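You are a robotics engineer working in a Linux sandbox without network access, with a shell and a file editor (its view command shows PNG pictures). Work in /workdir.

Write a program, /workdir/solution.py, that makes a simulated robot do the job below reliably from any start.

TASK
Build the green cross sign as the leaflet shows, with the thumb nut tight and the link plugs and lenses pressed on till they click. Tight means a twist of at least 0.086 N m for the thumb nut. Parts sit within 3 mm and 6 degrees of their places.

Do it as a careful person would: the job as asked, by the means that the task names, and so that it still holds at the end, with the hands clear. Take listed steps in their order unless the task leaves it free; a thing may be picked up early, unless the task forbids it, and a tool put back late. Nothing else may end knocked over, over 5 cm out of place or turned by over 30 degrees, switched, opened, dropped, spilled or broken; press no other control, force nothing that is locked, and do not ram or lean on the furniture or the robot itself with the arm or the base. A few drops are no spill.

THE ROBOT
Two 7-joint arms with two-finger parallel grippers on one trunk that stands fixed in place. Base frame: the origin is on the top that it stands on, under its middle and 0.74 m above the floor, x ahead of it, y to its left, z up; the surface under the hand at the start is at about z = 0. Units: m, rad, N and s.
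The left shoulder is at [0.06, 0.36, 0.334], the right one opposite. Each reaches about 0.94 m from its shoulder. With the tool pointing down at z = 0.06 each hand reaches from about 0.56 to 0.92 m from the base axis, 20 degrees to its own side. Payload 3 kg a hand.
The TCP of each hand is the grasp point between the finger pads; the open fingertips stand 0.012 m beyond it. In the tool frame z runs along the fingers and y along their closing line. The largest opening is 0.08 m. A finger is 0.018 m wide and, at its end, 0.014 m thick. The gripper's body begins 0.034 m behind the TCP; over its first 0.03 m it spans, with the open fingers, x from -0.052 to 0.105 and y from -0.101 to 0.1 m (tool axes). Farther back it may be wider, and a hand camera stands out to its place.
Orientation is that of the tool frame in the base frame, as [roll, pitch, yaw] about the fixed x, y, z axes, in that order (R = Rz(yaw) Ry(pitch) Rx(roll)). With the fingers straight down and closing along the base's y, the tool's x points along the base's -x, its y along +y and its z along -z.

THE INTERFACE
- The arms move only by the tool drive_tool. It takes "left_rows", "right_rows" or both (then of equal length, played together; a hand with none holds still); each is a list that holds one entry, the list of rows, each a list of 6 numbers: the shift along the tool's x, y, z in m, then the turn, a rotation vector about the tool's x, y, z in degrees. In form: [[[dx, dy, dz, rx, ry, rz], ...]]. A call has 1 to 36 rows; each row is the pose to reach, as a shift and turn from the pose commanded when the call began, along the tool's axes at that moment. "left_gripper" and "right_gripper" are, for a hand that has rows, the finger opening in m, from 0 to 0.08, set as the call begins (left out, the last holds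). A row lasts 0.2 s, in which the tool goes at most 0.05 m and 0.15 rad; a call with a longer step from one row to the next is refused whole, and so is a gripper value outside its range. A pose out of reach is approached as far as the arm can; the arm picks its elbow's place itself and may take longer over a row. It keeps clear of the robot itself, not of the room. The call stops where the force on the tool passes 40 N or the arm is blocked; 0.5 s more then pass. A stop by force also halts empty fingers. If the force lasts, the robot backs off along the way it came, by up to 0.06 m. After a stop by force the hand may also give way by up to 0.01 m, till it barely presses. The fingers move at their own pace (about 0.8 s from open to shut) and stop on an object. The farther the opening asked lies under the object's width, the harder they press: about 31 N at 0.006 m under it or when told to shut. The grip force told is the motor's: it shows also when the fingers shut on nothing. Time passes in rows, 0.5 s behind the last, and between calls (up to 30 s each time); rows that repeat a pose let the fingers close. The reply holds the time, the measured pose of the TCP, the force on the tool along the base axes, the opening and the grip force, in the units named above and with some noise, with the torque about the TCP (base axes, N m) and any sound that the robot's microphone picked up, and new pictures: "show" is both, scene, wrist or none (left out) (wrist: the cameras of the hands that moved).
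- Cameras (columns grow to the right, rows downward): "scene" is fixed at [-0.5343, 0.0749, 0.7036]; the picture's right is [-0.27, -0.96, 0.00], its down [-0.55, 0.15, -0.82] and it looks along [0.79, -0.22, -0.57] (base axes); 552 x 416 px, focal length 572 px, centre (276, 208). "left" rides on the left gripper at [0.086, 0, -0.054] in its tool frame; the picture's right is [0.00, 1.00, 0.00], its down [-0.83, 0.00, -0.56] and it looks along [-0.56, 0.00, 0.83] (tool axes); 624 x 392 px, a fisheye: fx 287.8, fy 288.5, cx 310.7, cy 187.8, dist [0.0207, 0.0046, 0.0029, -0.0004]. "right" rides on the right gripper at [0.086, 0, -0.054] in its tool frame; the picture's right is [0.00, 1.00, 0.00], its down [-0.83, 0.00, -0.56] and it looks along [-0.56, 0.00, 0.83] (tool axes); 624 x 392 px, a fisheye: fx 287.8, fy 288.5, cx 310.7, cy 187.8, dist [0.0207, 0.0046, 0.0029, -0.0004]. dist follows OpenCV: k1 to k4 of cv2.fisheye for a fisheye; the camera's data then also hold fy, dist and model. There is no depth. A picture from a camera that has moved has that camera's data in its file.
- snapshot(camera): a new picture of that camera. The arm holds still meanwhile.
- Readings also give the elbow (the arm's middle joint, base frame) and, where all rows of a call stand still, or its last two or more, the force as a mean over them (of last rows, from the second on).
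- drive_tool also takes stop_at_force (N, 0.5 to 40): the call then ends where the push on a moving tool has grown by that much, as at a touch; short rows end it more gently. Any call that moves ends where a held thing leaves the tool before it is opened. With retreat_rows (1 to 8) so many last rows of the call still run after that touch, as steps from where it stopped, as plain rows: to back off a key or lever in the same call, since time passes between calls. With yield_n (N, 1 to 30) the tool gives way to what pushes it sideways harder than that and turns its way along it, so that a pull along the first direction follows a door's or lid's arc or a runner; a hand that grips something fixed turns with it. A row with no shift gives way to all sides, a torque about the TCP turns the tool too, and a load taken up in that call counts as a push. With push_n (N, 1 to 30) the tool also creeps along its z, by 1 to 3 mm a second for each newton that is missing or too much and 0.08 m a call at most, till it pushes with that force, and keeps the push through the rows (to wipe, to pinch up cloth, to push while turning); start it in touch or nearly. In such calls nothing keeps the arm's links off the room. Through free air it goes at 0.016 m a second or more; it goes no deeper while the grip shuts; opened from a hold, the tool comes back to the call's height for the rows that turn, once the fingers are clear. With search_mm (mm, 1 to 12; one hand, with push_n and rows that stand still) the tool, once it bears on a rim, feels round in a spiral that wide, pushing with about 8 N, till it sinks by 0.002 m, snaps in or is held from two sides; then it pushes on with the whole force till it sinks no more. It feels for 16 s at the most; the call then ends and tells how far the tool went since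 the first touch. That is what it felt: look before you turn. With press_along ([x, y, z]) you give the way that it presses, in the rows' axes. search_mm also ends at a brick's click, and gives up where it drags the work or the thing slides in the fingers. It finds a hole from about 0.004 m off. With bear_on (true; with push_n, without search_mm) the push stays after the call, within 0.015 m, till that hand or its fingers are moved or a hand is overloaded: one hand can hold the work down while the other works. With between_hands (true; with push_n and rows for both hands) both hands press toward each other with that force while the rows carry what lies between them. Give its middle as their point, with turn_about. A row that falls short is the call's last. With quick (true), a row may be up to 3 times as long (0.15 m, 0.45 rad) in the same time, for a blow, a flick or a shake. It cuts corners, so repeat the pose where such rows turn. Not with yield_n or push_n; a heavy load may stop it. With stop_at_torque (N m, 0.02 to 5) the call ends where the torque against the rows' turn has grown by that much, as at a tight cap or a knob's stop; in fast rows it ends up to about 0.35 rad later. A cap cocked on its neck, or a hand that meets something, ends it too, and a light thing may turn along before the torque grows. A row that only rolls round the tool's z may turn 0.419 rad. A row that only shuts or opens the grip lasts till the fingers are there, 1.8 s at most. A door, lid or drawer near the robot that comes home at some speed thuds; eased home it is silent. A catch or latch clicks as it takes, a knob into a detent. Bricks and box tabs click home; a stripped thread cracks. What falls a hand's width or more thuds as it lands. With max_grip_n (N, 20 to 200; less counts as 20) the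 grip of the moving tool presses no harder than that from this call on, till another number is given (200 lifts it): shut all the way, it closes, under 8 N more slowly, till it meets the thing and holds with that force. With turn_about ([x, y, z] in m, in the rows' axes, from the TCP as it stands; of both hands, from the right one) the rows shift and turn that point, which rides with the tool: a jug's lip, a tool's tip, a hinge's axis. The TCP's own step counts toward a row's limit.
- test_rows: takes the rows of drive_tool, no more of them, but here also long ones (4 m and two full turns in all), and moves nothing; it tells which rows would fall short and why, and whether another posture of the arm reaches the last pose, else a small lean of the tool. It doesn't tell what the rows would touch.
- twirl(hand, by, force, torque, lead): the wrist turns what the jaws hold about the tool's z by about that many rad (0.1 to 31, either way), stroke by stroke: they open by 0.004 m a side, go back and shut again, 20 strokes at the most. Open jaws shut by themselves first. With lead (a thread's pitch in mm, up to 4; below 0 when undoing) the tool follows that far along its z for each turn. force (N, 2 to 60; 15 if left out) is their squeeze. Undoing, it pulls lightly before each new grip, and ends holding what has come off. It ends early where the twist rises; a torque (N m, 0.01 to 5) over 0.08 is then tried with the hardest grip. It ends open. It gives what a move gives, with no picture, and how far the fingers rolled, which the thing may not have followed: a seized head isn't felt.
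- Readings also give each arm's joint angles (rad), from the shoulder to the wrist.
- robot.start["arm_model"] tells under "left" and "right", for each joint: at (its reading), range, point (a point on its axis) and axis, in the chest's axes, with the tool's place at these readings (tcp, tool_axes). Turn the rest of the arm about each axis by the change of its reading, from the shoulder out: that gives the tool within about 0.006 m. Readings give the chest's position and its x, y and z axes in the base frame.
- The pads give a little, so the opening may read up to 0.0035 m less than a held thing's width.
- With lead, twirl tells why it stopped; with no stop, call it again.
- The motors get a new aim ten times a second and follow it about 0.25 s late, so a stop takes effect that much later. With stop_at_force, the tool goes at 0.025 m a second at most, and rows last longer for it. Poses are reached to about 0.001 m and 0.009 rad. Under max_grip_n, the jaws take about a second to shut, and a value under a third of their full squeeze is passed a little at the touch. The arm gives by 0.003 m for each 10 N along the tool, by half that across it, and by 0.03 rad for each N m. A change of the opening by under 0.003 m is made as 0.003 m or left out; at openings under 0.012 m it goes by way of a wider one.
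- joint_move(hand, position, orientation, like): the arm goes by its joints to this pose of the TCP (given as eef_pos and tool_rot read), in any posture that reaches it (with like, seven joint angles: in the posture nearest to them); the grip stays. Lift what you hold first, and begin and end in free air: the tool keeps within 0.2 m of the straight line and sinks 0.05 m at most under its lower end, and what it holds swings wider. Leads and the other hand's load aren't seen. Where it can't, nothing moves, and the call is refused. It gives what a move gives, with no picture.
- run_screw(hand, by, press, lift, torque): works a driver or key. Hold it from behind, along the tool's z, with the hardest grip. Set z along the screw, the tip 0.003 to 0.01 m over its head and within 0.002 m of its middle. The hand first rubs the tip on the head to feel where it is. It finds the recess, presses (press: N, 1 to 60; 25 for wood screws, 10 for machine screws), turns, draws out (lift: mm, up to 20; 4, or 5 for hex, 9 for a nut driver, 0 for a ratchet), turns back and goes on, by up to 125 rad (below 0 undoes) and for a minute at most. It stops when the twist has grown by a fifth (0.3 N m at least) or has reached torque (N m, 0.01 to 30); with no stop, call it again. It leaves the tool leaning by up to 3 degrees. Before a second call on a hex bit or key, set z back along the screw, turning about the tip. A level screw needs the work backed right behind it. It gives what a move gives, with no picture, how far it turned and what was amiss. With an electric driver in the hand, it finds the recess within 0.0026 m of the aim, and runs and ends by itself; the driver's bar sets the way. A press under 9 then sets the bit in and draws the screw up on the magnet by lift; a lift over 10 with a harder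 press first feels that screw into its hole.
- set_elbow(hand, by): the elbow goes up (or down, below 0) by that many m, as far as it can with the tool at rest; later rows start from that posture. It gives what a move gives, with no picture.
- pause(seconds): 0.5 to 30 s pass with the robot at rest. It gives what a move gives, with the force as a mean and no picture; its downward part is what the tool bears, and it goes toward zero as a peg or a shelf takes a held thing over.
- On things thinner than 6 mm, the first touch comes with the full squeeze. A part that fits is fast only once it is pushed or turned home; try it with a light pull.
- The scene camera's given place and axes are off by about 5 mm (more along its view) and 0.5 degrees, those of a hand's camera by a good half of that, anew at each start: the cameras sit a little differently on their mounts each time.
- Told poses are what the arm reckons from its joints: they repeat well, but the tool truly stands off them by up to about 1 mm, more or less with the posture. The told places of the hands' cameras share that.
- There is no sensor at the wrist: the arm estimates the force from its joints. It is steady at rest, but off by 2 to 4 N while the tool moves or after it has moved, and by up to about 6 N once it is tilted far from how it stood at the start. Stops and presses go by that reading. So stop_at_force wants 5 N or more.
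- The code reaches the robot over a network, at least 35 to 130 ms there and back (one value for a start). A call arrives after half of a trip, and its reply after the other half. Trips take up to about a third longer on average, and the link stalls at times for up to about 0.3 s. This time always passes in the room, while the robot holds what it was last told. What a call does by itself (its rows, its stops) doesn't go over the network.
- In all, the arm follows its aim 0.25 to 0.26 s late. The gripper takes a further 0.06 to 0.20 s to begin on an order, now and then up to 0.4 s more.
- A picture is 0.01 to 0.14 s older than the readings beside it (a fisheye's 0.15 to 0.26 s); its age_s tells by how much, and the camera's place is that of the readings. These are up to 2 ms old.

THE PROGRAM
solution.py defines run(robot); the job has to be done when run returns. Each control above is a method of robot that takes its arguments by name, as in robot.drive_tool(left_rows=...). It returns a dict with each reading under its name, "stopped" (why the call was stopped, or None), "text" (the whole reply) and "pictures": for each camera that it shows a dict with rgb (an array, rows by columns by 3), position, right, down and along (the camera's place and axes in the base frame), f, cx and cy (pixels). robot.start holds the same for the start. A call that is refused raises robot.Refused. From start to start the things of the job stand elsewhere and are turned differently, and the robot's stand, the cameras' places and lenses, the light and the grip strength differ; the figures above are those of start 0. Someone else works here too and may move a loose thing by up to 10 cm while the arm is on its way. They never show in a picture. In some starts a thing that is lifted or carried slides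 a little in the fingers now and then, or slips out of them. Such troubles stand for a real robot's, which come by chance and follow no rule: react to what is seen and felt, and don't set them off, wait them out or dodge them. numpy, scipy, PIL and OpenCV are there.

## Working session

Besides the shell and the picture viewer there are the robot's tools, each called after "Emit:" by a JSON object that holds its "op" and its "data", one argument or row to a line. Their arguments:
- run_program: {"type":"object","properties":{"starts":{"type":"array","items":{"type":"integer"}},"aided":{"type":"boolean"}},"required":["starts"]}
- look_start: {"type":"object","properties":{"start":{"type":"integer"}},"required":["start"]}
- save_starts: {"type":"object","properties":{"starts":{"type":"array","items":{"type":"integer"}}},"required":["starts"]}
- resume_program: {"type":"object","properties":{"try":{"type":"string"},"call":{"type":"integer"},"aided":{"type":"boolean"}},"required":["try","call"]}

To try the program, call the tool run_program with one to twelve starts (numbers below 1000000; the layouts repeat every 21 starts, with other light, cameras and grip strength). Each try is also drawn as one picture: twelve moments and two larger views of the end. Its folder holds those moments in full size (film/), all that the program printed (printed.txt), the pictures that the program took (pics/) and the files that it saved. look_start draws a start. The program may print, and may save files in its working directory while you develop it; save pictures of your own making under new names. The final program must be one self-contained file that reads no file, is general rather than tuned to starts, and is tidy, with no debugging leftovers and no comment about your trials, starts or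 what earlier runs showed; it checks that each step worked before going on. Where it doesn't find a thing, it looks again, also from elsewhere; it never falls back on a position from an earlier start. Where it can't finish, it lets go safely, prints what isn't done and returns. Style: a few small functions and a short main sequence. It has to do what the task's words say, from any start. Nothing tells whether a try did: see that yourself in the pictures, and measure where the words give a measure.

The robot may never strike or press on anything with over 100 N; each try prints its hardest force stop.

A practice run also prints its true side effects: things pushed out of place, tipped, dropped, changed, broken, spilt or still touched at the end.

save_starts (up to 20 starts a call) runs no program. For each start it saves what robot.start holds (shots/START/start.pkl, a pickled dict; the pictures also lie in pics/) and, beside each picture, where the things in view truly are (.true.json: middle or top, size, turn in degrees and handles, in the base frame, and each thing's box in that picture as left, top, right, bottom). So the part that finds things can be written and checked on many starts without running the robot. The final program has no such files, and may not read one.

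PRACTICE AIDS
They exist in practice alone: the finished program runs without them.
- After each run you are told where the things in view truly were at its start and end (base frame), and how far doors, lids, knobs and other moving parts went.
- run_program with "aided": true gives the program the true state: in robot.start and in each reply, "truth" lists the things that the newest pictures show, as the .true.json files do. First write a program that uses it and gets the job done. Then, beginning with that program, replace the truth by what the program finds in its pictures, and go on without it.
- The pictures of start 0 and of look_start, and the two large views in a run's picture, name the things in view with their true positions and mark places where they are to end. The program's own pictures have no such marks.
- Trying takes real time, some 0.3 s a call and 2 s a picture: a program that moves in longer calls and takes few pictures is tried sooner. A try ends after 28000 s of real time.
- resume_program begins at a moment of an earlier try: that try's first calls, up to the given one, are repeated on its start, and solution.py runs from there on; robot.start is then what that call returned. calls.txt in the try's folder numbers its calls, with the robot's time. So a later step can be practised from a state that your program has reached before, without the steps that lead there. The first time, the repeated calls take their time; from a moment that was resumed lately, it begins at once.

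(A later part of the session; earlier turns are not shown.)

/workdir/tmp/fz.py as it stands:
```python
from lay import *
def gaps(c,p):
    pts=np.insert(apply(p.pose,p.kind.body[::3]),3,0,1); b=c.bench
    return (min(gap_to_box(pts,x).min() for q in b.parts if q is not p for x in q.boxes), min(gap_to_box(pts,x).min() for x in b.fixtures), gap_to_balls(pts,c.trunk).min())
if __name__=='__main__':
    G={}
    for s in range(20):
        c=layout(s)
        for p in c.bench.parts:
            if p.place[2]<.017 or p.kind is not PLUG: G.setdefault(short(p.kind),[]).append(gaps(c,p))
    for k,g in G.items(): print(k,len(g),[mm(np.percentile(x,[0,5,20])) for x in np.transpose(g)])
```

```bash
cd /workdir && cat src/f_cell.py src/g_plan.py
```

```text
# ---------------------------------------------------------------- moving without touching anything

PARKING = {"left": shift(0.45, 0.37, 0.58) @ DOWN, "right": shift(0.36, -0.63, 0.55) @ turn("z", -0.7) @ DOWN}
EFFORTS = (120, 0.005), (300, 0.05), (900, 0.5)
FENCE_BEHIND, FENCE_LEFT = -0.125, 0.535


class Cell:
    """Both arms, and all that is known of the things round them."""

    def __init__(self, robot):
        self.robot = robot
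        self.arms = self.left, self.right = Arm(robot, "left"), Arm(robot, "right")
        self.bench = Bench()
        self.trunk = np.vstack([MAST + [0, 0, 0, 3 * MM], *[arm.shapes[0] for arm in self.arms]])
        self.failures, self.dice = [], np.random.default_rng(0)
        self.rests = {arm: arm.solve(PARKING[arm.side], arm.seeds(PARKING[arm.side])[22:23])[0][0] for arm in self.arms}

    def other(self, arm):
        return self.right if arm is self.left else self.left

    def gap_to_drums(self, balls):
        """The robot keeps its hands and arms out of a drum round each of its feet."""
        radii = np.min([norm(balls[..., :2] - arm.points[0, :2]) for arm in self.arms], 0)
        return outside_by(np.stack([radii - 0.1055, abs(balls[..., 2] - 0.112) - 0.08], -1)) - balls[..., 3]

    def unknown_height(self):
        """How high things may stand that are not known: parts that were moved, or lost ones that stand on end."""
        known = [part.kind for part in self.bench.parts + [arm.part for arm in self.arms if arm.part]]
        return 0.05 if all(known.count(kind) >= count for kind, count in KIT.items()) else 0.125

    def hiding_balls(self, arm):
        """The parts of the robot that may be in the way of this arm's camera."""
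        own, other = [one.balls(one.posture, hand_balls(one.width)) for one in (arm, self.other(arm))]
        return np.vstack([MAST, moved(arm.pose, hand_balls(arm.width)), *[link[0] for link in own[:4] + other]])

    def slack(self, arm, postures, hand=None, other_posture=None, hand_margin=None):
        """For each posture and each sort of obstacle, how much more room the arm has than it needs."""
        links, other = arm.balls(postures, hand), self.other(arm)
        others = other.balls(other.posture) if other_posture is None else other.balls(other_posture, PALM)
        shoulder, limb, wrist, lower, moving = [np.concatenate(links[a:b], 1) for a, b in ((1, 3), (3, 7), (5, 7), (5, 8), (3, 8))]
        standing = np.vstack([self.trunk, *[link[0] for link in others]])
        folded = norm(lower[:, :, None, :3] - shoulder[:, None, :, :3]) - lower[:, :, None, 3] - shoulder[:, None, :, 3]
        gaps = [gap_to_balls(links[7], standing) - 2 * MM, gap_to_balls(limb, standing) - 9 * MM,
                self.gap_to_drums(links[7]), self.gap_to_drums(limb) - 5 * MM,
                gap_to_balls(wrist, np.concatenate(others[1:3], 1)[0]) - 26 * MM, folded.min(2) - 5 * MM,
                self.bench.gaps(limb) - 15 * MM, 0.4 * (2.8 + 0.1 * (postures[:, 4:5] + 1.7) ** 2 - postures[:, 3:4]),
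                moving[..., 0] - moving[..., 3] - FENCE_BEHIND, FENCE_LEFT - moving[..., 1] - moving[..., 3]]
        if hand_margin is not None:
            gaps += [self.bench.gaps(links[7]) - hand_margin, 0.3 * (moving[..., 2] - moving[..., 3] - self.unknown_height())]
        return np.transpose([gap.min(1) for gap in gaps])

    def posture_for(self, arm, poses, hand=None, other_posture=None, hand_margin=None):
        """The best posture at the first of the poses from which the arm can follow all of them, and its cost."""
        postures, chain, costs = arm.seeds(poses[-1]), [], 0
        if not 0.19 < norm((poses[-1] @ shift(z=-0.207))[:3, 3] - arm.points[0]) < 0.8:
            return None, np.inf
        for pose in poses[::-1]:
            postures, reached = arm.solve(pose, postures)
            to_limit = np.minimum(postures - arm.limits[:, 0], arm.limits[:, 1] - postures).min(1)
            agility = np.linalg.svd(arm.jacobian(postures)[1], compute_uv=False)[:, -1]
            strain = np.clip([(0.25 - to_limit) / 0.1, (0.09 - agility) / 0.02], 0, None).sum(0)
            keep = reached & (agility > 0.03) & (to_limit > (0.115 if pose is poses[0] else 0.06))
            strain += 0.5 * abs(postures[:, 2]) + 0.2 * abs(postures[:, 4])
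            costs = np.maximum(costs, strain + 0.3 * bool(arm.part) * norm((postures - arm.posture)[:, 2:5]))[keep]
            chain, postures = [link[keep] for link in chain + [postures]], postures[keep]
            if not keep.any():
                return None, np.inf
        best, distinct = (None, np.inf), np.unique((postures / 0.4).round(), axis=0, return_index=True)[1]
        for i in sorted(distinct, key=costs.__getitem__)[:8]:
            if costs[i] < best[1] - 0.3:
                slack = self.slack(arm, np.array([link[i] for link in chain]), hand, other_posture, hand_margin).min()
                if slack > 0 and (cost := costs[i] + max(0, 1.5 - slack / 0.01)) < best[1]:
                    best = postures[i], cost
        return best

    def waypoints(self, arm, ends, count):
        """Postures above, round and between the two ends, and on the way to the arm's rest."""
        dice, end_poses = self.dice, arm.jacobian(ends)[0]
        shares = dice.dirichlet([0.4, 0.4], count)
        shares[::6] = shares[::6].round()
        poses = arm.jacobian(shares @ ends + dice.normal(0, 0.3, (count, 7)) * dice.random((count, 1)) ** 3)[0]
        offsets = dice.uniform((-1, -1, 0), (1, 1, 1.4), (count, 3)) ** [1, 1, 2] * dice.uniform(0.01, 0.2, (count, 1))
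        poses[:, :3, 3] = shares @ end_poses[:, :3, 3] + offsets
        postures = arm.solve(poses, shares @ ends + dice.normal(0, 0.25, (count, 7)))[0]
        blends = dice.dirichlet([1, 1, 0.4], count // 2)[:, :, None]
        blends = blends[:, 0] * postures[::2] + blends[:, 1] * postures[1::2] + blends[:, 2] * self.rests[arm]
        return np.vstack([postures, blends]).clip(*(arm.limits + [0.12, -0.12]).T)

    def route(self, arm, goal, count, caution):
        """The postures by way of which the arm gets to the goal through free air, or none.

        Next to an end that has less room than it should, the way may be as tight as that end. Caution
        favours short legs between roomy postures.
        """
        ends = np.array([arm.posture, goal])
        at_ends = self.slack(arm, ends, hand_margin=0.025) - 3 * MM

        def room(postures):
            needed = (at_ends + 0.015 * cdist(postures, ends)[..., None]).min(1).clip(None, 3 * MM)
            return (self.slack(arm, postures, hand_margin=0.025) - needed).min(1)

        nodes = np.vstack([ends, self.waypoints(arm, ends, count)])
        rooms = np.concatenate([room(batch) for batch in np.array_split(nodes, 8)])
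        nodes, rooms = nodes[rooms > 0], rooms[rooms > 0].clip(0, 0.05)
        heights = arm.jacobian(nodes)[0][:, 2:3, 3] * bool(arm.part)
        spans, checked = cdist(nodes, nodes), set()
        lengths = spans + 0.5 + 15 * heights + caution * spans ** 2 / (0.01 + rooms + rooms[:, None])
        while len(checked) < count:
            before, path = dijkstra(lengths, indices=0, return_predecessors=True)[1], [1]
            if before[1] < 0:
                break
            while path[0]:
                path.insert(0, before[path[0]])
            unchecked = [leg for leg in zip(path, path[1:]) if leg not in checked]
            if not unchecked:
                return list(nodes[path])
            for a, b in unchecked:
                checked.add((a, b))
                between = np.linspace(nodes[a], nodes[b], int(norm(nodes[a] - nodes[b]) / 0.05) + 3)
                if room(between[1::5]).min() < 0 or room(between).min() < 0:
                    lengths[a, b] = lengths[b, a] = 0
        return []

    def travel(self, arm, pose, posture=None):
        """Takes the hand to the pose through free air."""
        if posture is None:
            posture = self.posture_for(arm, [pose], hand_margin=0.02)[0]
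        for _ in range(5 * (posture is not None)):
            if not (stops := next(filter(None, (self.route(arm, posture, *effort) for effort in EFFORTS)), None)):
                break
            if all(map(arm.swing, stops, stops[1:])) or near(arm.pose, pose, 6 * MM, 3 * DEG):
                return
        raise Setback(f"the {arm.side} arm finds no free way to {pose[:3, 3].round(2)}")

    def failures_at(self, arm, tool):
        return sum(other is arm and near(tool, failed, 0.012, 12 * DEG) for other, failed in self.failures)

    def parked(self, arm):
        return near(arm.aim, PARKING[arm.side], 0.02, 0.02)

    def park(self, arm):
        if not self.parked(arm):
            self.travel(arm, PARKING[arm.side], self.rests[arm])


# ---------------------------------------------------------------- choosing how a part gets to its seat

@dataclass
class Reach:
    """The way of an arm to a tool pose: by its joints to the first pose of the path, then along the path."""
    arm: Arm
    path: list
    posture: np.ndarray
    opening: float
    cost: float
    part: Part = None
    lenience: float = 0.0


def cheapest(options, good_enough=1.0):
    """The cheapest of the options that exist. The search is the sooner content, the more of them it has seen."""
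    best = None
    for count, option in enumerate(filter(None, options)):
        best = option if best is None or option.cost < best.cost else best
        if best.cost < good_enough + 0.5 * count:
            break
    return best


def followed_by(way, next_step, extra=0.0):
    """The way with the cost of the next step added, or None unless both exist."""
    onward = way and next_step()
    return onward and replace(way, cost=way.cost + onward.cost / 2 + extra)


def pinched(kind, grip):
    """The grip once the fingers have pushed the part to their middle, and its width between them."""
    body = apply(grip, kind.body)
    between = body[(abs(body[:, 0]) < 0.0095) & (body[:, 2] < 0.013), 1]
    low, high = (between.min(), between.max()) if len(between) else (0, 0)
    return shift(y=-(low + high) / 2) @ grip, high - low


def manners(tilts, rolls=(0,), skews=(0,), ends=(0,), sweeps=(0,)):
    """Manners to grasp with their costs, the plainest first.

    The hand leans about its closing line (tilt) or across it (roll) or is skewed, all in degrees; it goes a share of
    the way to an end of the part; or it stands aside, so that one finger sweeps the part in. Where room is short, the
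    fingers open with less to spare, or stay higher above the ground.
    """
    return sorted((abs(tilt) / 20 + abs(roll) / 6 + abs(skew) / 8 + 0.6 * bool(end) + 3 * abs(sweep) + risk,
                   tilt, roll, skew, end, sweep, spare * MM, above * MM)
                  for tilt, roll, skew, end, sweep in itertools.product(tilts, rolls, skews, ends, sweeps)
                  for spare, above, risk in ((14, 1.5, 0), (5, 1.5, 1), (5, 5, 2.5))[bool(sweep):2 if sweep or roll else 3])


TO_FIT = manners((0, -20))
TO_TIP = manners((42, 50, 57, -26, -40), ends=(0, 0.4, -0.4, 1, -1))
TO_FREE = manners((0, 20, -20, -26, 32, 42, 50, 55), (0, 14, -14, 25, -25), (0, 11, -11, 22, -22),
                  (0, 0.4, -0.4, 1, -1), (0, 0.5, -0.5, 1, -1))


def grasps(kind, pose, choice):
    """Ways to take a part from above in the manners of that choice: cost, tool pose and opening."""
    standing_nut = kind is NUT and abs(pose[2, 2]) > 0.8
    ways = [way for way in CUBE_TURNS if (pose @ way)[2, 2] > 0.57]
    ways = [ways[0] @ way for way in quarter_turns(24)] if standing_nut else ways
    for (cost, tilt, roll, skew, end, sweep, spare, above), way in itertools.product(choice, ways):
        length, width, height = kind.size if standing_nut else abs(way[:3, :3].T) @ kind.size
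        in_notch = kind is SQUARE_LENS and way[2, 2] < 0 and abs(end) < 1
        if width > 0.072 or in_notch or roll and height < 0.02 or skew and standing_nut:
            continue
        hand, along = turn("yxz", np.array([tilt, roll, skew]) * DEG) @ DOWN, end * max(length / 2 - 0.01, 5 * MM)
        tips = apply(hand, solid((18, width / MM, 0), (0, 0, 12)))[:, 2].reshape(2, 2).min(0)
        on_rim = kind is SQUARE_LENS or kind is LONG_LENS and way[2, 1]
        depth = (8 if tilt > 50 and height < 0.02 else 11 if roll or on_rim else 18) * MM
        z = max(above - height / 2 - tips.min(), height / 2 - depth - tips.max())
        if height / 2 - z - tips.max() > 4 * MM and abs(along) + width / 2 * abs(np.sin(skew * DEG)) < length / 2 + 4 * MM:
            grip, width = pinched(kind, inv(way @ shift(along - 4 * MM * hand[0, 2], -4 * MM * hand[1, 2], z) @ hand))
            opening = min(width + spare, 0.08)
            aside = sweep * (0.08 - opening) / 2
            yield cost, pose @ inv(grip) @ shift(y=aside), opening + 2 * abs(aside)


class Planner:
    """Plans for one part. A grip is the pose of the part in the frame of the tool that holds it."""

    def __init__(self, cell, part, lenience=0.0):
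        self.cell, self.bench, self.part, self.kind = cell, cell.bench, part, part.kind
        self.lenience, self.known = lenience, {}

    def recall(self, work, *facts):
        key = (work.__name__, *[(np.round(f, 4) + 0).tobytes() if isinstance(f, np.ndarray) else f for f in facts])
            self.known[key] = work(*facts)

    def approach(self, tool, opening, place):
        """The hand's path to a tool pose at which the part lies at that place and how tight it is, or None."""
        hand, own = hand_balls(opening), [] if self.kind is NUT else Part(self.kind, place).boxes
        leaning, headroom = tool[2, 2] > -0.9, self.cell.gap_to_drums(moved(tool, hand)).min()
        raised = shift(z=min(0.006, headroom) if leaning else 0.015 + abs(place[2, :3]) @ self.kind.size) @ tool
        path = [raised @ shift(z=-0.055 if leaning else -0.03), raised, tool]
        closing = np.vstack([hand_balls(width) for width in np.linspace(opening, pinched(self.kind, inv(tool) @ place)[1], 3)])
        needed = np.where(np.arange(len(hand)) < len(PALM), 3 * MM, 0.7 * MM) - self.lenience
        for poses in [tool], [path[0], *line(tool, raised, 0.01)]:
            swept = moved(np.array(poses), hand)
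            if self.cell.gap_to_drums(swept).min() < 0 or ((to_trunk := gap_to_balls(swept, self.cell.trunk)) < needed).any():
                return None
            gaps = np.min([to_trunk, self.bench.gaps(swept, self.part), *[gap_to_box(swept, box) for box in own]], 0)
            if (gaps < needed).any():
                return None
        if self.bench.gaps(moved(tool, closing), self.part).min() > -self.lenience:
            beside_fingers = self.bench.gaps(moved(shift(z=4 * MM) @ tool, hand[len(PALM):]), self.part).min()
            return path, max(0, 2 - gaps[:, :len(PALM)].min() / 0.008, min(0, beside_fingers / 0.002 - 2.5) ** 2)

    def reach(self, arm, tool, opening, place):
        """The way of this arm to such a tool pose, or None."""
        path, tight = self.recall(self.approach, tool, opening, place) or (None, 0)
        if path and (failures := self.cell.failures_at(arm, tool)) < 2:
            posture, cost = self.cell.posture_for(arm, path[::2], hand_balls(opening), self.cell.rests[self.cell.other(arm)])
            cost += tight + 4 * failures
            return None if posture is None else Reach(arm, path, posture, opening, cost, self.part, self.lenience)

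    def fitting(self, arm, grip, lean=8 * DEG):
        """The way to a free seat with the part held like this, or None."""
        if -grip[2, 2] < np.cos(lean) or norm(inv(grip)[:2, 3]) > 0.012:
            return None
        places = [seat @ same for seat in self.bench.free_seats(self.part) for same in quarter_turns(min(self.kind.symmetry, 4))]
        opening = pinched(self.kind, grip)[1] + 6 * MM
        return cheapest(self.recall(self.reach, arm, place @ inv(grip), opening, place) for place in places)

    def passes(self, giver, grip):
        """Ways of both arms to hand over a part that is not held from its top, so that the other hand can fit it."""
        taker = self.cell.other(giver)
        if grip[2, 2] < -0.5 or abs(grip[1, 0]) < 0.9:
            return
        giving = hand_balls(min(pinched(self.kind, grip)[1] + 8 * MM, 0.08))
        for tool in [tool for cost, tool, _ in grasps(self.kind, np.eye(4), TO_FIT) if cost == 0 and abs(tool[1, 1]) > 0.9]:
            opening, beside = self.kind.size[1] + 0.012, grip @ tool
            if gap_to_balls(moved(beside, hand_balls(opening)), giving).min() < 4 * MM - self.lenience \
                    or not (onward := self.recall(self.fitting, taker, inv(tool))):
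                continue
            for pose in self.meetings(giver, beside):
                offer, path = [pose @ shift(z=-0.06), pose], [pose @ beside @ shift(z=-0.05), pose @ beside]
                posture, cost = self.cell.posture_for(giver, offer, giving, self.cell.rests[taker])
                failures = self.cell.failures_at(giver, pose)
                if posture is None or failures > 1 or self.bench.gaps(moved(np.array([pose, *path]), giving)).min() < 0.03:
                    continue
                other, more = self.cell.posture_for(taker, path, hand_balls(opening), giver.solve(pose, posture[None])[0][0])
                if other is not None:
                    yield Pass(Reach(giver, offer, posture, 0, cost), Reach(taker, path, other, opening, more),
                               cost + more + onward.cost + 4 * failures)

    def meetings(self, giver, beside):
        """Poses of the giving hand at which both hands point down toward each other, each from its own side."""
        across, up = unit(np.array([0, 0, 1]) - beside[:3, 2]), -unit(np.array([0.001, 0, 1]) + beside[:3, 2])
        for pitch, place in itertools.product((0, 10, -10), ((0.355, -0.06, 0.11), (0.3, -0.05, 0.18))):
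            frame, pose = turn("x", pitch * DEG), shift(*place)
            way = frame[:3, 1] * (1 if giver is self.cell.right else -1)
            pose[:3, :3] = Rotation.align_vectors([way, frame[:3, 2]], [across, up])[0].as_matrix()
            yield pose

    @cached_property
    def stages(self):
        """Roomy places on the corners of the board and round it, where the part can be put down, with their costs."""
        spots = [(0.088, 0.088, 6 * MM)] + [(0.215, side, -6 * MM) for side in (0, -0.08, 0.08)]
        stages = [self.bench.base @ quarter @ shift(*spot) for spot in spots for quarter in quarter_turns()]
        balls = np.array([[*stage[:3, 3], norm(self.kind.size) / 2] for stage in stages])
        room = np.min([gap_to_box(balls, box) for box in self.bench.boxes(self.part)[1:]], 0)
        costs = np.maximum(0, 2.5 - room / 0.01) + (balls[:, 2] < 6 * MM)
        return [(stages[i], costs[i]) for i in np.argsort(costs)[:6] if room[i] > 3 * MM]

    def finishing(self, arm, grip):
        return self.recall(self.fitting, arm, grip) or cheapest(self.passes(arm, grip), 2)

    def lyings(self, grip, flips):
        """How the part can be set on the ground from this grip so that it needs that many more flips, with the costs.

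        It may be let go leaning a little, and then rocks flat. If it sits deep between the fingers, it is let go higher.
        """
        faces = {tuple(way[2, :3]): way for way in CUBE_TURNS if flips_left(self.kind, way) == flips}
        for lean, way in itertools.product((0, 7, -7, 14, -14), faces.values()):
            turned = way @ inv(grip) @ turn("y", lean * DEG) @ grip
            lying = resting(self.kind, shift(*-turned[:3, 3]) @ turned)
            tool, needs_lean = lying @ inv(grip), -0.9 < (way @ inv(grip))[2, 2]
            palm, tips = moved(tool, PALM), apply(tool, solid((18, 0, 0), (0, 0, 12)))
            if (palm[:, 2] - palm[:, 3]).min() > -8 * MM and (needs_lean or not lean) and tool[2, 2] <= (way @ inv(grip))[2, 2] + 1e-6:
                yield shift(z=np.clip(MM - tips[:, 2].min(), 0, 4 * self.lenience)) @ lying, abs(lean) / 7

    def laying(self, arm, grip, flips):
        """The way to put the part down so that it needs that many more flips and can be taken on, or None."""
        askew = np.sqrt(max(0, 1 - abs(grip[1, :3]).max() ** 2)) * (self.kind is not NUT)
        opening = min(pinched(self.kind, grip)[1] + 0.01 + 0.03 * askew, 0.08)

        def options():
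            for (lying, cost), eighth, (stage, tight) in itertools.product(self.lyings(grip, flips), quarter_turns(8), self.stages):
                place = stage @ eighth @ lying
                yield followed_by(self.recall(self.reach, arm, place @ inv(grip), opening, place),
                                  lambda: self.recall(self.taking, self.bench.settled(self.kind, place)), cost + tight)

        return cheapest(options(), 4 + 3 * flips)

    def picking(self, place, choice, then, *aims):
        """The way to take the part from that place such that the next step is possible, or None."""
        options = (followed_by(way, lambda: self.recall(then, arm, pinched(self.kind, inv(tool) @ place)[0], *aims), cost)
                   for cost, tool, opening in grasps(self.kind, place, choice) for arm in self.cell.arms
                   if (way := self.recall(self.reach, arm, tool, opening, place)))
        return cheapest(itertools.islice(options, 80), 2 if choice is TO_FIT else 5)

    def taking(self, place):
        """The way to take the part from that place to fit it, or else to tip it over, or None."""
        flips = flips_left(self.kind, place)
        return self.picking(place, TO_FIT, self.finishing) or flips and self.picking(place, TO_TIP, self.laying, flips - 1)

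    def freeing(self, place):
        """The way to take the part from that place to where there is more room, or None."""
        return self.picking(place, TO_FREE, self.laying, flips_left(self.kind, place))

    def dragging(self, place):
        """Ways of the shut fingertips to the top of the part, each with a pull toward more room; the freest pulls first."""
        body = np.insert(apply(place, self.kind.body), 3, 0, 1)
        top = body[norm((body[:, :3] - place[:3, 3])[:, :2]) < 0.016, 2].max()
        tools = [shift(*place[:2, 3], top + 0.015) @ eighth @ DOWN for eighth in quarter_turns(8)]
        pulls = [shift(*0.035 * heading[:3, 0]) for heading in quarter_turns(16)]
        room = [self.bench.gaps(moved(shift(z=2 * MM) @ line(np.eye(4), pull, 0.01), body[::7]), self.part) for pull in pulls]
        for i, tool in itertools.product(np.argsort(np.exp(-np.array(room) / MM).mean((1, 2))), tools):
            if self.approach(pulls[i] @ tool, 0, pulls[i] @ place):
                yield from ((way, pulls[i]) for arm in self.cell.arms if (way := self.reach(arm, tool, 0, place)))


@dataclass
class Pass:
    giver: Reach
    taker: Reach
    cost: float
```

```bash
cd /workdir && cat src/h_skills.py src/dev.py; cat mk.sh mkfinal.sh
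```

```text
# ---------------------------------------------------------------- looking about

OUTLOOKS = {"left": [(0.5, 0.2, -30), (0.33, 0.1, -60)],
            "right": [(0.66, -0.3, 0), (0.42, -0.52, -15), (0.28, -0.56, -130), (0.2, -0.06, 110), (0.42, -0.15, 35)]}
SWIVELS = 0, 30, -30


def look(cell, arm):
    arm.drive([arm.aim])
    return View(arm, cell.robot.snapshot(camera=arm.side)["pictures"][arm.side], cell.hiding_balls(arm))


def look_from(cell, arm, poses):
    """The views from those of the poses that the hand gets to."""
    cell.park(cell.other(arm))
    for pose in poses:
        with suppress(Setback):
            cell.travel(arm, pose)
            yield look(cell, arm)


def overview(cell, height, swivel):
    for arm in cell.arms:
        yield from look_from(cell, arm, [shift(x, y, height) @ turn("yz", [15 * DEG, (heading + swivel) * DEG]) @ DOWN
                                         for x, y, heading in OUTLOOKS[arm.side]])


def circle(cell, place):
    """Views of a place from up to four sides."""
    views = {}
    for height, arm in itertools.product((0.17, 0.3), sorted(cell.arms, key=cell.parked)):
        for eighth in 0, 2, 4, 6, 1, 3, 5, 7:
            pose = shift(*place[:2], height) @ turn("z", eighth * np.pi / 4) @ shift(-0.25 * height) @ DOWN
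            untaken = all((eighth + side) % 8 not in views for side in (-1, 0, 1))
            if untaken and cell.posture_for(arm, [pose], None, cell.rests[cell.other(arm)], 0.025)[0] is not None:
                views.update(zip([eighth], look_from(cell, arm, [pose])))
        if len(views) > 2:
            break
    return list(views.values())


def survey(cell):
    """Finds the base and what stands round it, how the cameras sit on the hands, and the loose parts."""
    bench, views = cell.bench, []
    for arm in cell.arms:
        arm.move(shift(z=max(0, 0.36 - arm.pose[2, 3])) @ arm.pose)
    for swivel in SWIVELS:
        views += overview(cell, 0.33, swivel)
        if views and bench.find_fixtures(views):
            break
    else:
        raise Setback("the base and the leaflet are not both in sight")
    above = shift(*bench.base[:2, 3], 0.15)
    for arm, headings in (cell.right, (120, -50)), (cell.left, (-150, 20)):
        views += look_from(cell, arm, [above @ turn("z", heading * DEG) @ shift(0.025) @ DOWN for heading in headings])
    bench.base = calibrate(cell.arms, views, bench.base)
    bench.find_fixtures(views)
    for view in views:
        bench.notice(view)


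def track_down(cell, kind, views, centre, half):
    """Looks closely at the traces that the views show of a part which may lie any way up, till it is found."""
    bench, found, close_by = cell.bench, [], half < 0.3
    for place in bench.traces(views, kind, centre, half) + [centre] if views else []:
        if close_views := views if close_by and norm((place - centre)[:2]) < 0.06 else circle(cell, place):
            found.append(bench.identify(close_views, kind, place))
            if found[-1].match > 0.62:
                break
    if found and (part := max(found, key=lambda part: part.match)).match > 0.42:
        note("found", kind.name, part.place, part.pose[2, :3], part.match, part.lead, part.tumbled)
        bench.admit([part])


def search(cell, kind, attempt):
    """Looks from more and more places till as many parts of this kind are known as are still wanted."""
    busy, views = [arm for arm in cell.arms if not cell.parked(arm)], []
    sights = itertools.chain(*[look_from(cell, arm, [shift(z=0.25 - arm.aim[2, 3]) @ arm.aim]) for arm in busy],
                             overview(cell, (0.25, 0.33)[attempt % 2], SWIVELS[attempt % 3]))
    while len(cell.bench.loose(kind)) < cell.bench.wanted(kind):
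        if not (view := next(sights, None)):
            return track_down(cell, kind, views, cell.bench.base[:3, 3], 0.42)
        cell.bench.notice(view)
        views.append(view)


# ---------------------------------------------------------------- handling

def retreat(way):
    """Takes the hand up and back to where its way began, without turning it."""
    arm = way.arm
    if arm.part is None and arm.width < way.opening - 2 * MM:
        arm.set_fingers(way.opening)
    for raised in way.path[1:-1]:
        arm.move(shift(z=max(0, raised[2, 3] - arm.aim[2, 3])) @ arm.aim, 0.015)
    arm.move(shift(*(way.path[0] - arm.aim)[:3, 3]) @ arm.aim, 0.015)


@contextmanager
def visit(cell, way):
    """Brings the hand to the start of its way, and back there once the work is done or has failed."""
    arm = way.arm
    try:
        if arm.part is None:
            arm.set_fingers(way.opening)
        cell.travel(arm, start := way.path[0], way.posture)
        try:
            yield
        finally:
            if not near(arm.aim, start, 5 * MM, 3 * DEG):
                retreat(way)
    except (Setback, cell.robot.Refused):
        cell.failures.append((arm, way.path[-1]))
        raise


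def lower(arm, pose, stride, force=7):
    """Goes gently toward the pose, and tells how far the hand stays short of it."""
    poses = line(arm.aim, pose, stride)
    for first in range(0, len(poses), 36):
        if arm.drive(poses[first:first + 36], stop_at_force=force)["stopped"]:
            break
    return norm(arm.pose[:3, 3] - pose[:3, 3])


def descend(cell, way, part, place, grip):
    """Aims the way anew, at the part at this place in this grip, and goes down it; tells how far the hand stays short."""
    aimed = Planner(cell, part, way.lenience + MM).reach(way.arm, place @ inv(grip), way.opening, place)
    if not aimed or not near(aimed.path[-1], way.path[-1], 0.03, 25 * DEG):
        raise Setback(f"the {part.kind.name} cannot be handled as was planned")
    way.path = aimed.path
    if lower(way.arm, way.path[1], 5 * MM) > 3 * MM:
        raise Setback(f"something is in the way of the {way.arm.side} hand")
    return lower(way.arm, way.path[2], 2 * MM if way.arm.part else 4 * MM)


def find_again(cell, arm, part):
    """The part as a new picture shows it."""
    bench, kind, expected, part.seen_from = cell.bench, part.kind, part.pose, AFAR
    bench.notice(look(cell, arm))
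    for seen in bench.loose(kind):
        if seen.doubtful and norm(seen.place - expected[:3, 3]) < 0.04:
            bench.parts.remove(seen)
        elif seen.lies_at(expected):
            seen.pose = seen.turned_like(expected)
            note("seen", part.kind.name, step_between(expected, seen.pose), seen.match, seen.lead)
            return seen
    if len(bench.loose(kind)) < bench.wanted(kind):
        raise Mishap(f"the {kind.name} is not where it was", kind, expected[:3, 3])
    raise Setback(f"the {kind.name} does not lie as it seemed to")


def shut_on(arm, part):
    grip, width = pinched(part.kind, inv(arm.pose) @ part.pose)
    arm.set_fingers(0)
    if not part.kind.size[abs(grip[1, :3]).argmax()] - 5 * MM < arm.width < width + 3 * MM:
        raise Mishap(f"the fingers did not shut on the {part.kind.name}", part.kind, part.place)
    arm.part, arm.grip = part, grip


def square_on(kind, grip):
    return kind is NUT or abs(grip[1, :3]).max() > 0.995


def squeezings(kind, grip):
    """The grip as it was, and as it is if the pads have since squared the part halfway or fully."""
    yield grip
    if not square_on(kind, grip) or abs(grip[1, 3]) > MM:
        squaring = step_between(inv(squared(grip, (0, 1, 0))), inv(grip)) * [0, 0, 0, 1, 1, 1]
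        halfway, fully = to_pose(squaring / 2) @ grip, to_pose(squaring) @ grip
        yield from (halfway, shift(y=-fully[1, 3]) @ fully)


def seen_grips(view, part, tool, grip):
    """Grips into which the part may have slid from this one, each with the votes that the picture gives it."""
    kind, square = part.kind, square_on(part.kind, grip)
    spread = (0.6, 0.3, 0.8, 0.1, 2, 0.1) if square else (2, 1, 2, 4, 4, 6)
    for aside, pitch, sag in itertools.product((0, -6, 6), (0, -12, 12), (0, 4, 8, -4)):
        start = shift((aside - sag * tool[2, 0]) * MM, 0, -sag * tool[2, 2] * MM) @ turn("y", pitch * DEG) @ grip
        for end, lead in [(turn("z", np.pi), min(part.lead, 15) + 5)] * (kind is LONG_LENS) + [(np.eye(4), 0)]:
            pose = fit([view], kind, tool @ start @ end, spread, axes=tool[:3, :3], reaches=(16, 8, 4, 2))
            (match, votes, _), before = agreement(view, kind, pose), tool @ grip @ end
            surprise = norm(np.r_[(pose - before)[:3, 3] / [MM, MM, 3 * MM], step_between(before, pose)[3:] / (2 * DEG)])
            seen = inv(tool) @ pose
            seen[1, 3] = (grip if square else pinched(kind, seen)[0])[1, 3]
            yield votes - lead - surprise * (1 + 0.025 * abs(votes)), seen
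        if match > 0.5 and near(seen, grip, 1.5 * MM, 3 * DEG):
            break


def check_grip(cell, arm):
    view = look(cell, arm)
    verdicts = [seen for grip in squeezings(arm.part.kind, arm.grip) for seen in seen_grips(view, arm.part, arm.pose, grip)]
    note("grip", arm.part.kind.name, step_between(np.eye(4), (g := max(verdicts, key=lambda v: v[0])[1]) @ inv(arm.grip)), (agreement(view, arm.part.kind, arm.pose @ g)[0], 0))
    arm.grip = max(verdicts, key=lambda verdict: verdict[0])[1]


def let_go(cell, arm, opening):
    arm.part.pose, arm.part.seen_from, arm.part.tumbled = arm.pose @ arm.grip, AFAR, True
    cell.bench.parts.append(arm.part)
    arm.part = None
    arm.set_fingers(opening)


def pick_up(cell, way, part):
    arm, grip = way.arm, inv(way.path[-1]) @ part.pose
    cell.park(cell.other(arm))
    with visit(cell, way):
        part = find_again(cell, arm, part)
        short = descend(cell, way, part, part.pose, grip)
        on_stud = part.kind is NUT and norm((part.pose - cell.bench.base)[:2, 3]) < 4 * MM
        if on_stud and tighten(arm, part, seat := cell.bench.free_seats(part)[0]):
            return part.fix_in(seat)
        cell.bench.parts.remove(part)
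        if short > 2 * MM + way.lenience:
            raise Mishap(f"the fingers met something on their way to the {part.kind.name}", part.kind, part.place)
        shut_on(arm, part)
    check_grip(cell, arm)


def put_down(cell, way):
    arm, part, place = way.arm, way.arm.part, way.path[-1] @ way.arm.grip
    cell.park(cell.other(arm))
    with visit(cell, way):
        check_grip(cell, arm)
        descend(cell, way, part, place, arm.grip)
        note("laid", norm((arm.pose - way.path[-1])[:3, 3]), flips_left(part.kind, place))
        let_go(cell, arm, way.opening)
        part.pose, part.tumbled = cell.bench.settled(part.kind, place), flips_left(part.kind, place) > 0
    del cell.failures[:1]
    if part.misfits:
        cell.bench.parts.remove(part)
        raise Mishap(f"the {part.kind.name} did not sit in the hand as it seemed to", part.kind, part.place)


def drag(cell, way, pull):
    arm = way.arm
    cell.park(cell.other(arm))
    with visit(cell, way):
        if lower(arm, shift(z=-8 * MM) @ way.path[-1], 2 * MM, 6) < 0.015:
            arm.drive(line(arm.aim, pull @ arm.aim, 3 * MM), push_n=6)


def hand_over(cell, passing):
    giver, taker = passing.giver.arm, passing.taker.arm
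    part, grip = giver.part, inv(passing.taker.path[-1]) @ passing.giver.path[-1] @ giver.grip
    cell.park(taker)
    with visit(cell, passing.giver):
        giver.move(passing.giver.path[-1])
        with visit(cell, passing.taker):
            check_grip(cell, giver)
            part.pose = fit([look(cell, taker)], part.kind, giver.pose @ giver.grip, (0.4,) * 6)
            note("passed", step_between(giver.pose @ giver.grip, part.pose))
            taker.move(part.pose @ inv(grip) @ shift(z=-0.025), 0.015)
            if lower(taker, part.pose @ inv(grip), 4 * MM) > 2 * MM:
                raise Setback("the hands met each other")
            shut_on(taker, part)
            giver.part = None
            giver.set_fingers(giver.width + 0.01)
            giver.move(passing.giver.path[0], 0.015)


def twirl(arm, turns, force):
    """Turns the nut along its thread; tells by how many turns, and whether the twist stopped it."""
    reply = arm.read(arm.robot.twirl(hand=arm.side, by=2 * np.pi * turns, force=force, torque=NUT_TWIST,
                                     lead=float(np.sign(turns) * NUT_PITCH / MM)))
    arm.aim = arm.pose
    return abs(reply["fingers rolled"]) / (2 * np.pi), "twist" in str(reply["stopped"])


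def tighten(arm, nut, seat):
    """Turns the nut down the stud and tells whether it is tight in its seat. One that binds early is undone again."""
    travel = nut.place[2] - seat[2, 3]
    for _ in range(6):
        pose = squared(arm.aim, (0, 0, 1))
        pose[:3, 3] = *nut.place[:2], seat[2, 3] + max(travel, 0) + 8 * MM
        arm.move(pose)
        turns, stopped = twirl(arm, 4, 15)
        travel -= turns * NUT_PITCH
        note("turned", turns, travel)
        if stopped and travel < 3 * MM:
            return True
        if stopped:
            twirl(arm, -4.9, 40)
            break
    return False


def press(arm, force):
    lower(arm, shift(z=-0.028) @ arm.aim, 0.8 * MM, force)


def press_from_above(arm, kind, seat):
    """Presses on the part with the shut fingertips, here and there along it, till it clicks."""
    above = shift(*seat[:3, 3] - arm.aim[:3, 3] + [0, 0, kind.size[2] / 2 + 0.022]) @ arm.aim
    arm.move(shift(z=above[2, 3] - arm.aim[2, 3]) @ arm.aim, 0.01)
    arm.set_fingers(0)
    for outward in 0.28, 0, 0.4, -0.25, 0.15, 0.35, -0.1:
        arm.move(start := shift(*seat[:3, 0] * outward * kind.size[0]) @ above, 0.01)
        press(arm, 32)
        arm.move(start, 0.01)
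        note("pressed", outward, arm.clicked)
        if arm.clicked:
            break


def sits_right(cell, view, part, seat):
    """Whether the picture shows the part in its seat, and the right way round."""
    kind, boxes = part.kind, cell.bench.boxes(part)
    poses = [fit([view], kind, seat @ way, (1, 1, 0.3, 0.3, 0.3, 2), boxes, reaches=(4, 2)) for way in ways_to_lie(kind)]
    match, votes, _ = np.transpose([agreement(view, kind, pose, boxes) for pose in poses])
    note("seated", step_between(seat, Part(kind, poses[votes.argmax()]).turned_like(seat)), (match[votes.argmax()], np.ptp(sorted(votes)[-2:])))
    return match[votes.argmax()] > 0.35 and near(Part(kind, poses[votes.argmax()]).turned_like(seat), seat, 3 * MM, 5 * DEG)


def insert(cell, way):
    arm, part, kind, place = way.arm, way.arm.part, way.arm.part.kind, way.path[-1] @ way.arm.grip
    seat = min(cell.bench.free_seats(part), key=lambda seat: norm((seat - place)[:3, 3]))

    def height():
        return (arm.pose @ arm.grip)[2, 3] - seat[2, 3]

    cell.park(cell.other(arm))
    part.misfits += 1
    with visit(cell, way):
        check_grip(cell, arm)
        arm.clicked = False
        short = descend(cell, way, part, place, arm.grip)
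        note("short", short)
        if short > 2.5 * MM:
            arm.drive([arm.aim] * 3, push_n=12, search_mm=1 + 2 * part.misfits)
            note("searched", step_between(way.path[-1], arm.pose))
        if height() > {NUT: 8, PLUG: 6}.get(kind, 4) * MM and not arm.clicked:
            raise Setback(f"the {kind.name} did not go into its seat")
        if kind in CLICKING:
            press(arm, 30)
        note("home", step_between(place, arm.pose @ arm.grip))
        let_go(cell, arm, way.opening)
        if kind in CLICKING and not arm.clicked:
            press_from_above(arm, kind, seat)
        if kind in CLICKING and arm.clicked or kind is NUT and tighten(arm, part, seat):
            return part.fix_in(seat)
    if kind in (DRIVER, MODULE) and sits_right(cell, look(cell, arm), part, seat):
        return part.fix_in(seat)
    cell.bench.parts.remove(part)
    raise Mishap(f"the {kind.name} does not sit right", kind, seat[:3, 3])


# ---------------------------------------------------------------- the job

def fetch(cell, kind, attempt):
    """Picks up a part of this kind, first one that lies on the sign; failing that, makes room round one."""
    search(cell, kind, attempt)
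    bench, lenience = cell.bench, min(attempt / 2, 2) * MM
    if not (parts := sorted(bench.loose(kind), key=lambda part: -part.credit)[:bench.wanted(kind)]):
        raise Setback(f"no {kind.name} is in sight")
    parts.sort(key=lambda part: norm(part.place - bench.base[:3, 3]) - part.match)
    on_board = [part for part in parts if bench.floor(part.place[None])[0]]
    neighbours = [other for other in bench.parts if not other.fitted and other.kind is not kind and attempt % 3 == 2
                  and any(gap_to_box(np.r_[part.place, kind.size[0] / 2][None], other.boxes[0]) < 0.02 * min(attempt, 4) for part in parts)]
    for choice, step in [*itertools.product((on_board, parts), (Planner.taking, Planner.freeing)), (neighbours, Planner.freeing)]:
        if way := cheapest((step(Planner(cell, part, lenience), part.pose) for part in choice), 3):
            return pick_up(cell, way, way.part)
    stuck = parts[attempt % len(parts)]
    if pull := attempt > 2 and next(Planner(cell, stuck, lenience).dragging(stuck.pose), None):
        drag(cell, *pull)
    bench.parts = [replace(part, seen_from=AFAR) for part in bench.parts if part is not stuck]
    del cell.failures[:2]
    raise Mishap(f"no {kind.name} can be grasped where it lies", kind, stuck.place)


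def lay_aside(cell, arm):
    for lenience, flips in sorted(itertools.product(range(4), range(3)), key=lambda pair: pair[0] + 1.5 * pair[1]):
        if way := Planner(cell, arm.part, lenience * MM).laying(arm, arm.grip, flips):
            return put_down(cell, way)
    kind, start = arm.part.kind, arm.aim
    lower(arm, shift(z=-start[2, 3]) @ start, 2 * MM)
    arm.part = None
    arm.set_fingers(arm.width + 0.01)
    arm.move(start)
    raise Mishap(f"there is no good place for the {kind.name}", kind, start[:3, 3])


def carry_on(cell, arm, kind):
    """Takes the held part to its seat, or else to the other hand, or else to where it can be taken anew."""
    due = arm.part.kind is kind and arm.part.misfits < 2
    if way := due and Planner(cell, arm.part, MM).finishing(arm, arm.grip):
        (hand_over if isinstance(way, Pass) else insert)(cell, way)
    else:
        lay_aside(cell, arm)


def fit_one(cell, kind):
    wanted, attempts, setbacks, mishap = cell.bench.wanted(kind), itertools.count(), [], None
    for _ in range(80):
        try:
            if lost := mishap:
                mishap = None
                track_down(cell, lost.kind, circle(cell, lost.place), lost.place, 0.25)
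            elif holding := [arm for arm in cell.arms if arm.part]:
                carry_on(cell, holding[0], kind)
            else:
                fetch(cell, kind, next(attempts))
        except (Setback, cell.robot.Refused) as setback:
            note("SETBACK", setback)
            setbacks.append(setback)
            mishap = setback if isinstance(setback, Mishap) else None
        if cell.bench.wanted(kind) < wanted:
            return
        if len(setbacks) > 24:
            raise Setback(setbacks[-1])
    raise Setback(f"the {kind.name} could not be brought to its seat")


def withdraw(cell):
    """Puts down what the hands still hold and takes them clear."""
    for arm in sorted(cell.arms, key=lambda arm: not arm.part) * 2:
        with suppress(Setback, cell.robot.Refused):
            if arm.part:
                lay_aside(cell, arm)
            cell.park(arm)


def run(robot):
    cell = Cell(robot)
    try:
        survey(cell)
        for kind, count in KIT.items():
            for _ in range(count):
                fit_one(cell, kind)
    except (Setback, robot.Refused) as setback:
        missing = ", ".join(f"{kind.name} ({count})" for kind in KIT if (count := cell.bench.wanted(kind)))
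        print(f"Stopped because {setback}. Not fitted: {missing}.")
    withdraw(cell)


import pickle, time, io, traceback
CELLS = []
_init = Cell.__init__
def _new(self, robot): _init(self, robot); CELLS.append(self)
Cell.__init__ = _new
def MINE():
    c = CELLS[-1]; b = c.bench; P = lambda p: p and {**vars(p), 'kind': p.kind.name}
    return dict(arms={a.side: (a.mount, P(a.part), a.grip) for a in c.arms}, base=b.base, leaflet=b.leaflet, block=b.block, rack=b.rack, parts=[P(p) for p in b.parts])
LOG = open('log.txt', 'w')
def log(*a):
    print(*[np.round(x, 4).tolist() if isinstance(x, (np.ndarray, float)) else x for x in a], file=LOG, flush=True)
def REC(name, kw, r):
    with open('trace.pkl', 'ab') as out: pickle.dump((name, kw, {k: v for k, v in r.items() if k not in ('pictures', 'truth')}), out)
class Spy:
    def __init__(s, robot): s.r = robot; s.n = 0; s.t = time.process_time(); s.start = robot.start; s.Refused = robot.Refused; s.last = dict(robot.start); REC('start', {}, robot.start)
    def __getattr__(s, name):
        def f(**kw):
            s.n += 1; cpu = round(time.process_time() - s.t, 1)
            side = kw.get('hand') or kw.get('camera') or ('left' if 'left_rows' in kw else 'right')
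            short = {k: (np.round(v[0][-1], 4).tolist() + [len(v[0])] if k.endswith('rows') else np.round(v, 3).tolist() if not isinstance(v, str) else v) for k, v in kw.items()}
            try: r = getattr(s.r, name)(**kw)
            except s.Refused as e:
                log('#', s.n, name, short, 'REFUSED', e); REC(name, kw, {'refused': str(e)}); raise
            REC(name, kw, r)
            s.last.update(r); s.t = time.process_time()
            extra = ' | '.join(l for l in r['text'].split('\n') if not l.startswith(('left_', 'right_', 'chest', 'clock', 'taken', 'left joints', 'right joints')))
            if 'clock' in r and side != 'scene': log('#', s.n, r['clock'], name, short, '->', r[side + '_eef_pos'], 'F', r[side + '_ft_force'], 'M', r[side + '_moment'], 'w', r[side + '_width'], r[side + '_grasp_force'], 'q', r[side + '_joint angles'], r['stopped'], extra, f'cpu{cpu}' * (cpu > 0))
            else: log('#', s.n, name, short, extra)
            for c, p in r.get('pictures', {}).items():
                with open(f'pics{s.n // 150:02d}.pkl', 'ab') as out: pickle.dump(dict(n=s.n, cam=c, tag=[f.name for f in traceback.extract_stack()[-7:-2]], pic={**p, 'rgb': cv2.imencode('.png', p['rgb'])[1]}, truth=r.get('truth'), mine=MINE(), state={k: v for k, v in s.last.items() if k not in ('pictures', 'text', 'truth')}), out)
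            return r
        return f
def note(*a):
    def f(x):
        if isinstance(x, np.ndarray) and x.shape == (6,): return np.round(x / [MM, MM, MM, DEG, DEG, DEG], 1).tolist()
        if isinstance(x, tuple): return [round(float(v), 2) for v in x]
        return x
    log('>>', *[f(x) for x in a])
_run = run
def run(robot):
    try: _run(Spy(robot))
    except Exception:
        log(traceback.format_exc()); raise
cat src/[a-z]_*.py src/dev.py > solution.py && python3 -c "import solution" && wc -l solution.py
cat src/[a-z]_*.py | grep -v '^ *note(' > solution.py
```

```bash
cd /workdir && cat tmp/ed.py tmp/off.py; echo ------; cat tmp/fz3.py; ls tmp/*.py | head -80; ls -d runs/* tries/* 2>/dev/null | tail -15; df -h . | tail -1
```

```text
def ed(name,*pairs):
    p='/workdir/src/'+name; s=open(p).read()
    for a,b in zip(pairs[::2],pairs[1::2]):
        if isinstance(a,tuple):
            assert s.count(a[0])==1,(a[0],s.count(a[0])); i=s.index(a[0]); j=s.index(a[1],i+1) if a[1] else len(s); s=s[:i]+b+s[j:]
        else:
            assert s.count(a)==1,(a,s.count(a)); s=s.replace(a,b)
    open(p,'w').write(s)
import sys,pickle,time,types,glob
sys.path.insert(0,'/workdir/tmp')
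from cam import load,mont
for f in sorted(glob.glob('/workdir/src/[a-z]_*.py')): exec(compile(open(f).read(),f,'exec'))
def cell_for(s):
    class R: start=pickle.load(open(f'/workdir/shots/{s if glob.glob(f"/workdir/shots/{s}") else s%21 if s%21<20 else 0}/start.pkl','rb')); Refused=KeyError
    return Cell(R)
def view_of(cell,d):
    for a in cell.arms: a.read(d['state'])
    a=cell.left if d['cam']=='left' else cell.right
    v=View(a,d['pic'],cell.hiding_balls(a)); v.raw=d['pic']['rgb']; v.d=d; return v
def draw(view,things,k=2,im=None):
    im=cv2.resize(np.ascontiguousarray(view.raw[...,::-1]),None,fx=k,fy=k,interpolation=cv2.INTER_CUBIC) if im is None else im
    for kind,pose in things:
        P,n,o,_=edges(view,kind,pose,2)
        if len(P):
            for p,e in zip(view.project(P),o): cv2.circle(im,tuple(np.round(((p+.5)*k-.5)*16).astype(int).tolist()),14,(255,255,0) if abs(e)<1.2 else (255,0,255),-1,cv2.LINE_AA,4)
    return im
def yaw(p): return round(float(np.degrees(np.arctan2(p[1,0],p[0,0]))),1)
def mm(v): return np.round(np.asarray(v)*1000,1).tolist()

KINDS={k.name:k for k in KIT}
def pics(run):
    out=[d for f in sorted(glob.glob(f'/workdir/runs/{run}/pics*.pkl')) for d in load(f)]
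    for d in out:
        if d['pic']['rgb'].ndim<3: d['pic']['rgb']=cv2.imdecode(d['pic']['rgb'],1)
    return out
def restore(cell,d):
    m=d['mine']; b=cell.bench; P=lambda p:p and Part(**{**{k:v for k,v in p.items() if k in Part.__dataclass_fields__},'kind':KINDS[p['kind']]})
    for a in cell.arms: a.mount,p,a.grip=m['arms'][a.side]; a.part=P(p)
    b.rack=m.get('rack'); b.base,b.leaflet,b.block,b.parts=m['base'],m['leaflet'],m['block'],[P(p) for p in m['parts']]
    if b.base is not None: b.list_fixtures()
    v=view_of(cell,d)
    for a in cell.arms: a.aim=a.pose
    return v
def bgr(d): return np.ascontiguousarray(d['pic']['rgb'][...,::-1])
def st(x): return np.round(x/[MM,MM,MM,DEG,DEG,DEG],1).tolist()
def true_part(t):
    k=KINDS[t['name']]; P=shift(*t['centre'])@turn('z',t['yaw']*DEG)
    if k is PLUG: P=P@turn('x',t['tilt']*DEG)@shift(z=.0045)
    p=Part(k,P); p.tilt=t['tilt']; p.foot=t['foot_top_z'][0]; return p
def true_parts(d): return [true_part(t) for t in d['truth'] or [] if t['name'] in KINDS]
def final(D):
    m=D[-1]['mine']
    for d in D:
        e=d['mine']
        for k in 'base','leaflet','block','rack': e[k]=m.get(k)
        e['arms']={s:(m['arms'][s][0],*v[1:]) for s,v in e['arms'].items()}
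    return D
def short(k): return {'driver block':'dri','thumb nut':'nut','light module':'mod','link plug':'plug','square lens':'squ','long lens':'lon'}[k.name]
------
from fz import *
def one(n):
    c=layout(3); b=c.bench; R=np.random.default_rng(n); k=[DRIVER,NUT,MODULE,PLUG,MODULE,PLUG][n%6]
    while True:
        a,r=R.uniform(.2,1.75),R.uniform(.08,.17)
        xy=(.06+r*np.cos(a),-.36+r*np.sin(a)) if n//6%4 else R.uniform((0,-.1),(.12,.1))
        way=turn('x',np.pi/2) if k is PLUG else np.eye(4)
        p=Part(k,shift(*xy)@turn('z',R.uniform(0,6.28))@resting(k,way)); b.parts=[p]
        if 15*MM<gap_to_balls(np.insert(apply(p.pose,k.body[::3]),3,0,1),c.trunk).min()<.045: break
    t=time.time(); how='FAIL'
    for len_,step in itertools.product((0,2*MM),(Planner.taking,Planner.freeing)):
        if step(Planner(c,p,len_),p.pose): how='ok'; break
    else:
        if w:=next(Planner(c,p,2*MM).dragging(p.pose),None): how=f'drag{np.degrees(np.arccos(-w[0].path[-1][2,2])):.0f}'
    return how,short(k),'foot' if n//6%4 else 'mast',mm(p.place[:2]),round(r*1e3) if n//6%4 else '',yaw(p.pose),round(time.time()-t)
if __name__=='__main__':
    from multiprocessing import Pool
    out=list(Pool(2).imap(one,range(int(sys.argv[1]))))
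    print(sum(o[0]=='ok' for o in out),len(out))
    for o in sorted(out,key=lambda o:o[2]):
        if o[0]!='ok': print(*o)
tmp/cam.py
tmp/carry.py
tmp/crop.py
tmp/dr.py
tmp/drops.py
tmp/droptest.py
tmp/e.py
tmp/e1.py
tmp/e_survey.py
tmp/ed.py
tmp/fin.py
tmp/fit0.py
tmp/fz.py
tmp/fz2.py
tmp/fz3.py
tmp/g2.py
tmp/g3.py
tmp/gck.py
tmp/good_026.py
tmp/good_030.py
tmp/good_034.py
tmp/gr.py
tmp/grips.py
tmp/guard.py
tmp/gv.py
tmp/head.py
tmp/hunt.py
tmp/inhand.py
tmp/jm.py
tmp/kin0.py
tmp/lay.py
tmp/lg.py
tmp/mem.py
tmp/mont.py
tmp/moves.py
tmp/n10.py
tmp/off.py
tmp/p.py
tmp/pf.py
tmp/pg.py
tmp/pl.py
tmp/q4.py
tmp/r1.py
tmp/rb.py
tmp/ref.py
tmp/reg.py
tmp/resume.py
tmp/routes.py
tmp/rt.py
tmp/score.py
tmp/seat.py
tmp/show.py
tmp/slides.py
tmp/sm.py
tmp/stress.py
tmp/sv.py
tmp/t.py
tmp/t2.py
tmp/td.py
tmp/tl.py
tmp/tm.py
tmp/track.py
tmp/truth.py
tmp/v.py
tmp/v2.py
tmp/x.py
runs/040_start95
runs/040_start96
runs/040_start97
runs/040_start98
runs/040_start99
runs/041_start105
runs/041_start106
runs/041_start107
runs/041_start108
runs/041_start110
runs/041_start111
runs/041_start112
runs/041_start113
runs/041_start116
runs/041_start123
/dev/vda        252G   14G   68G  17% /
```

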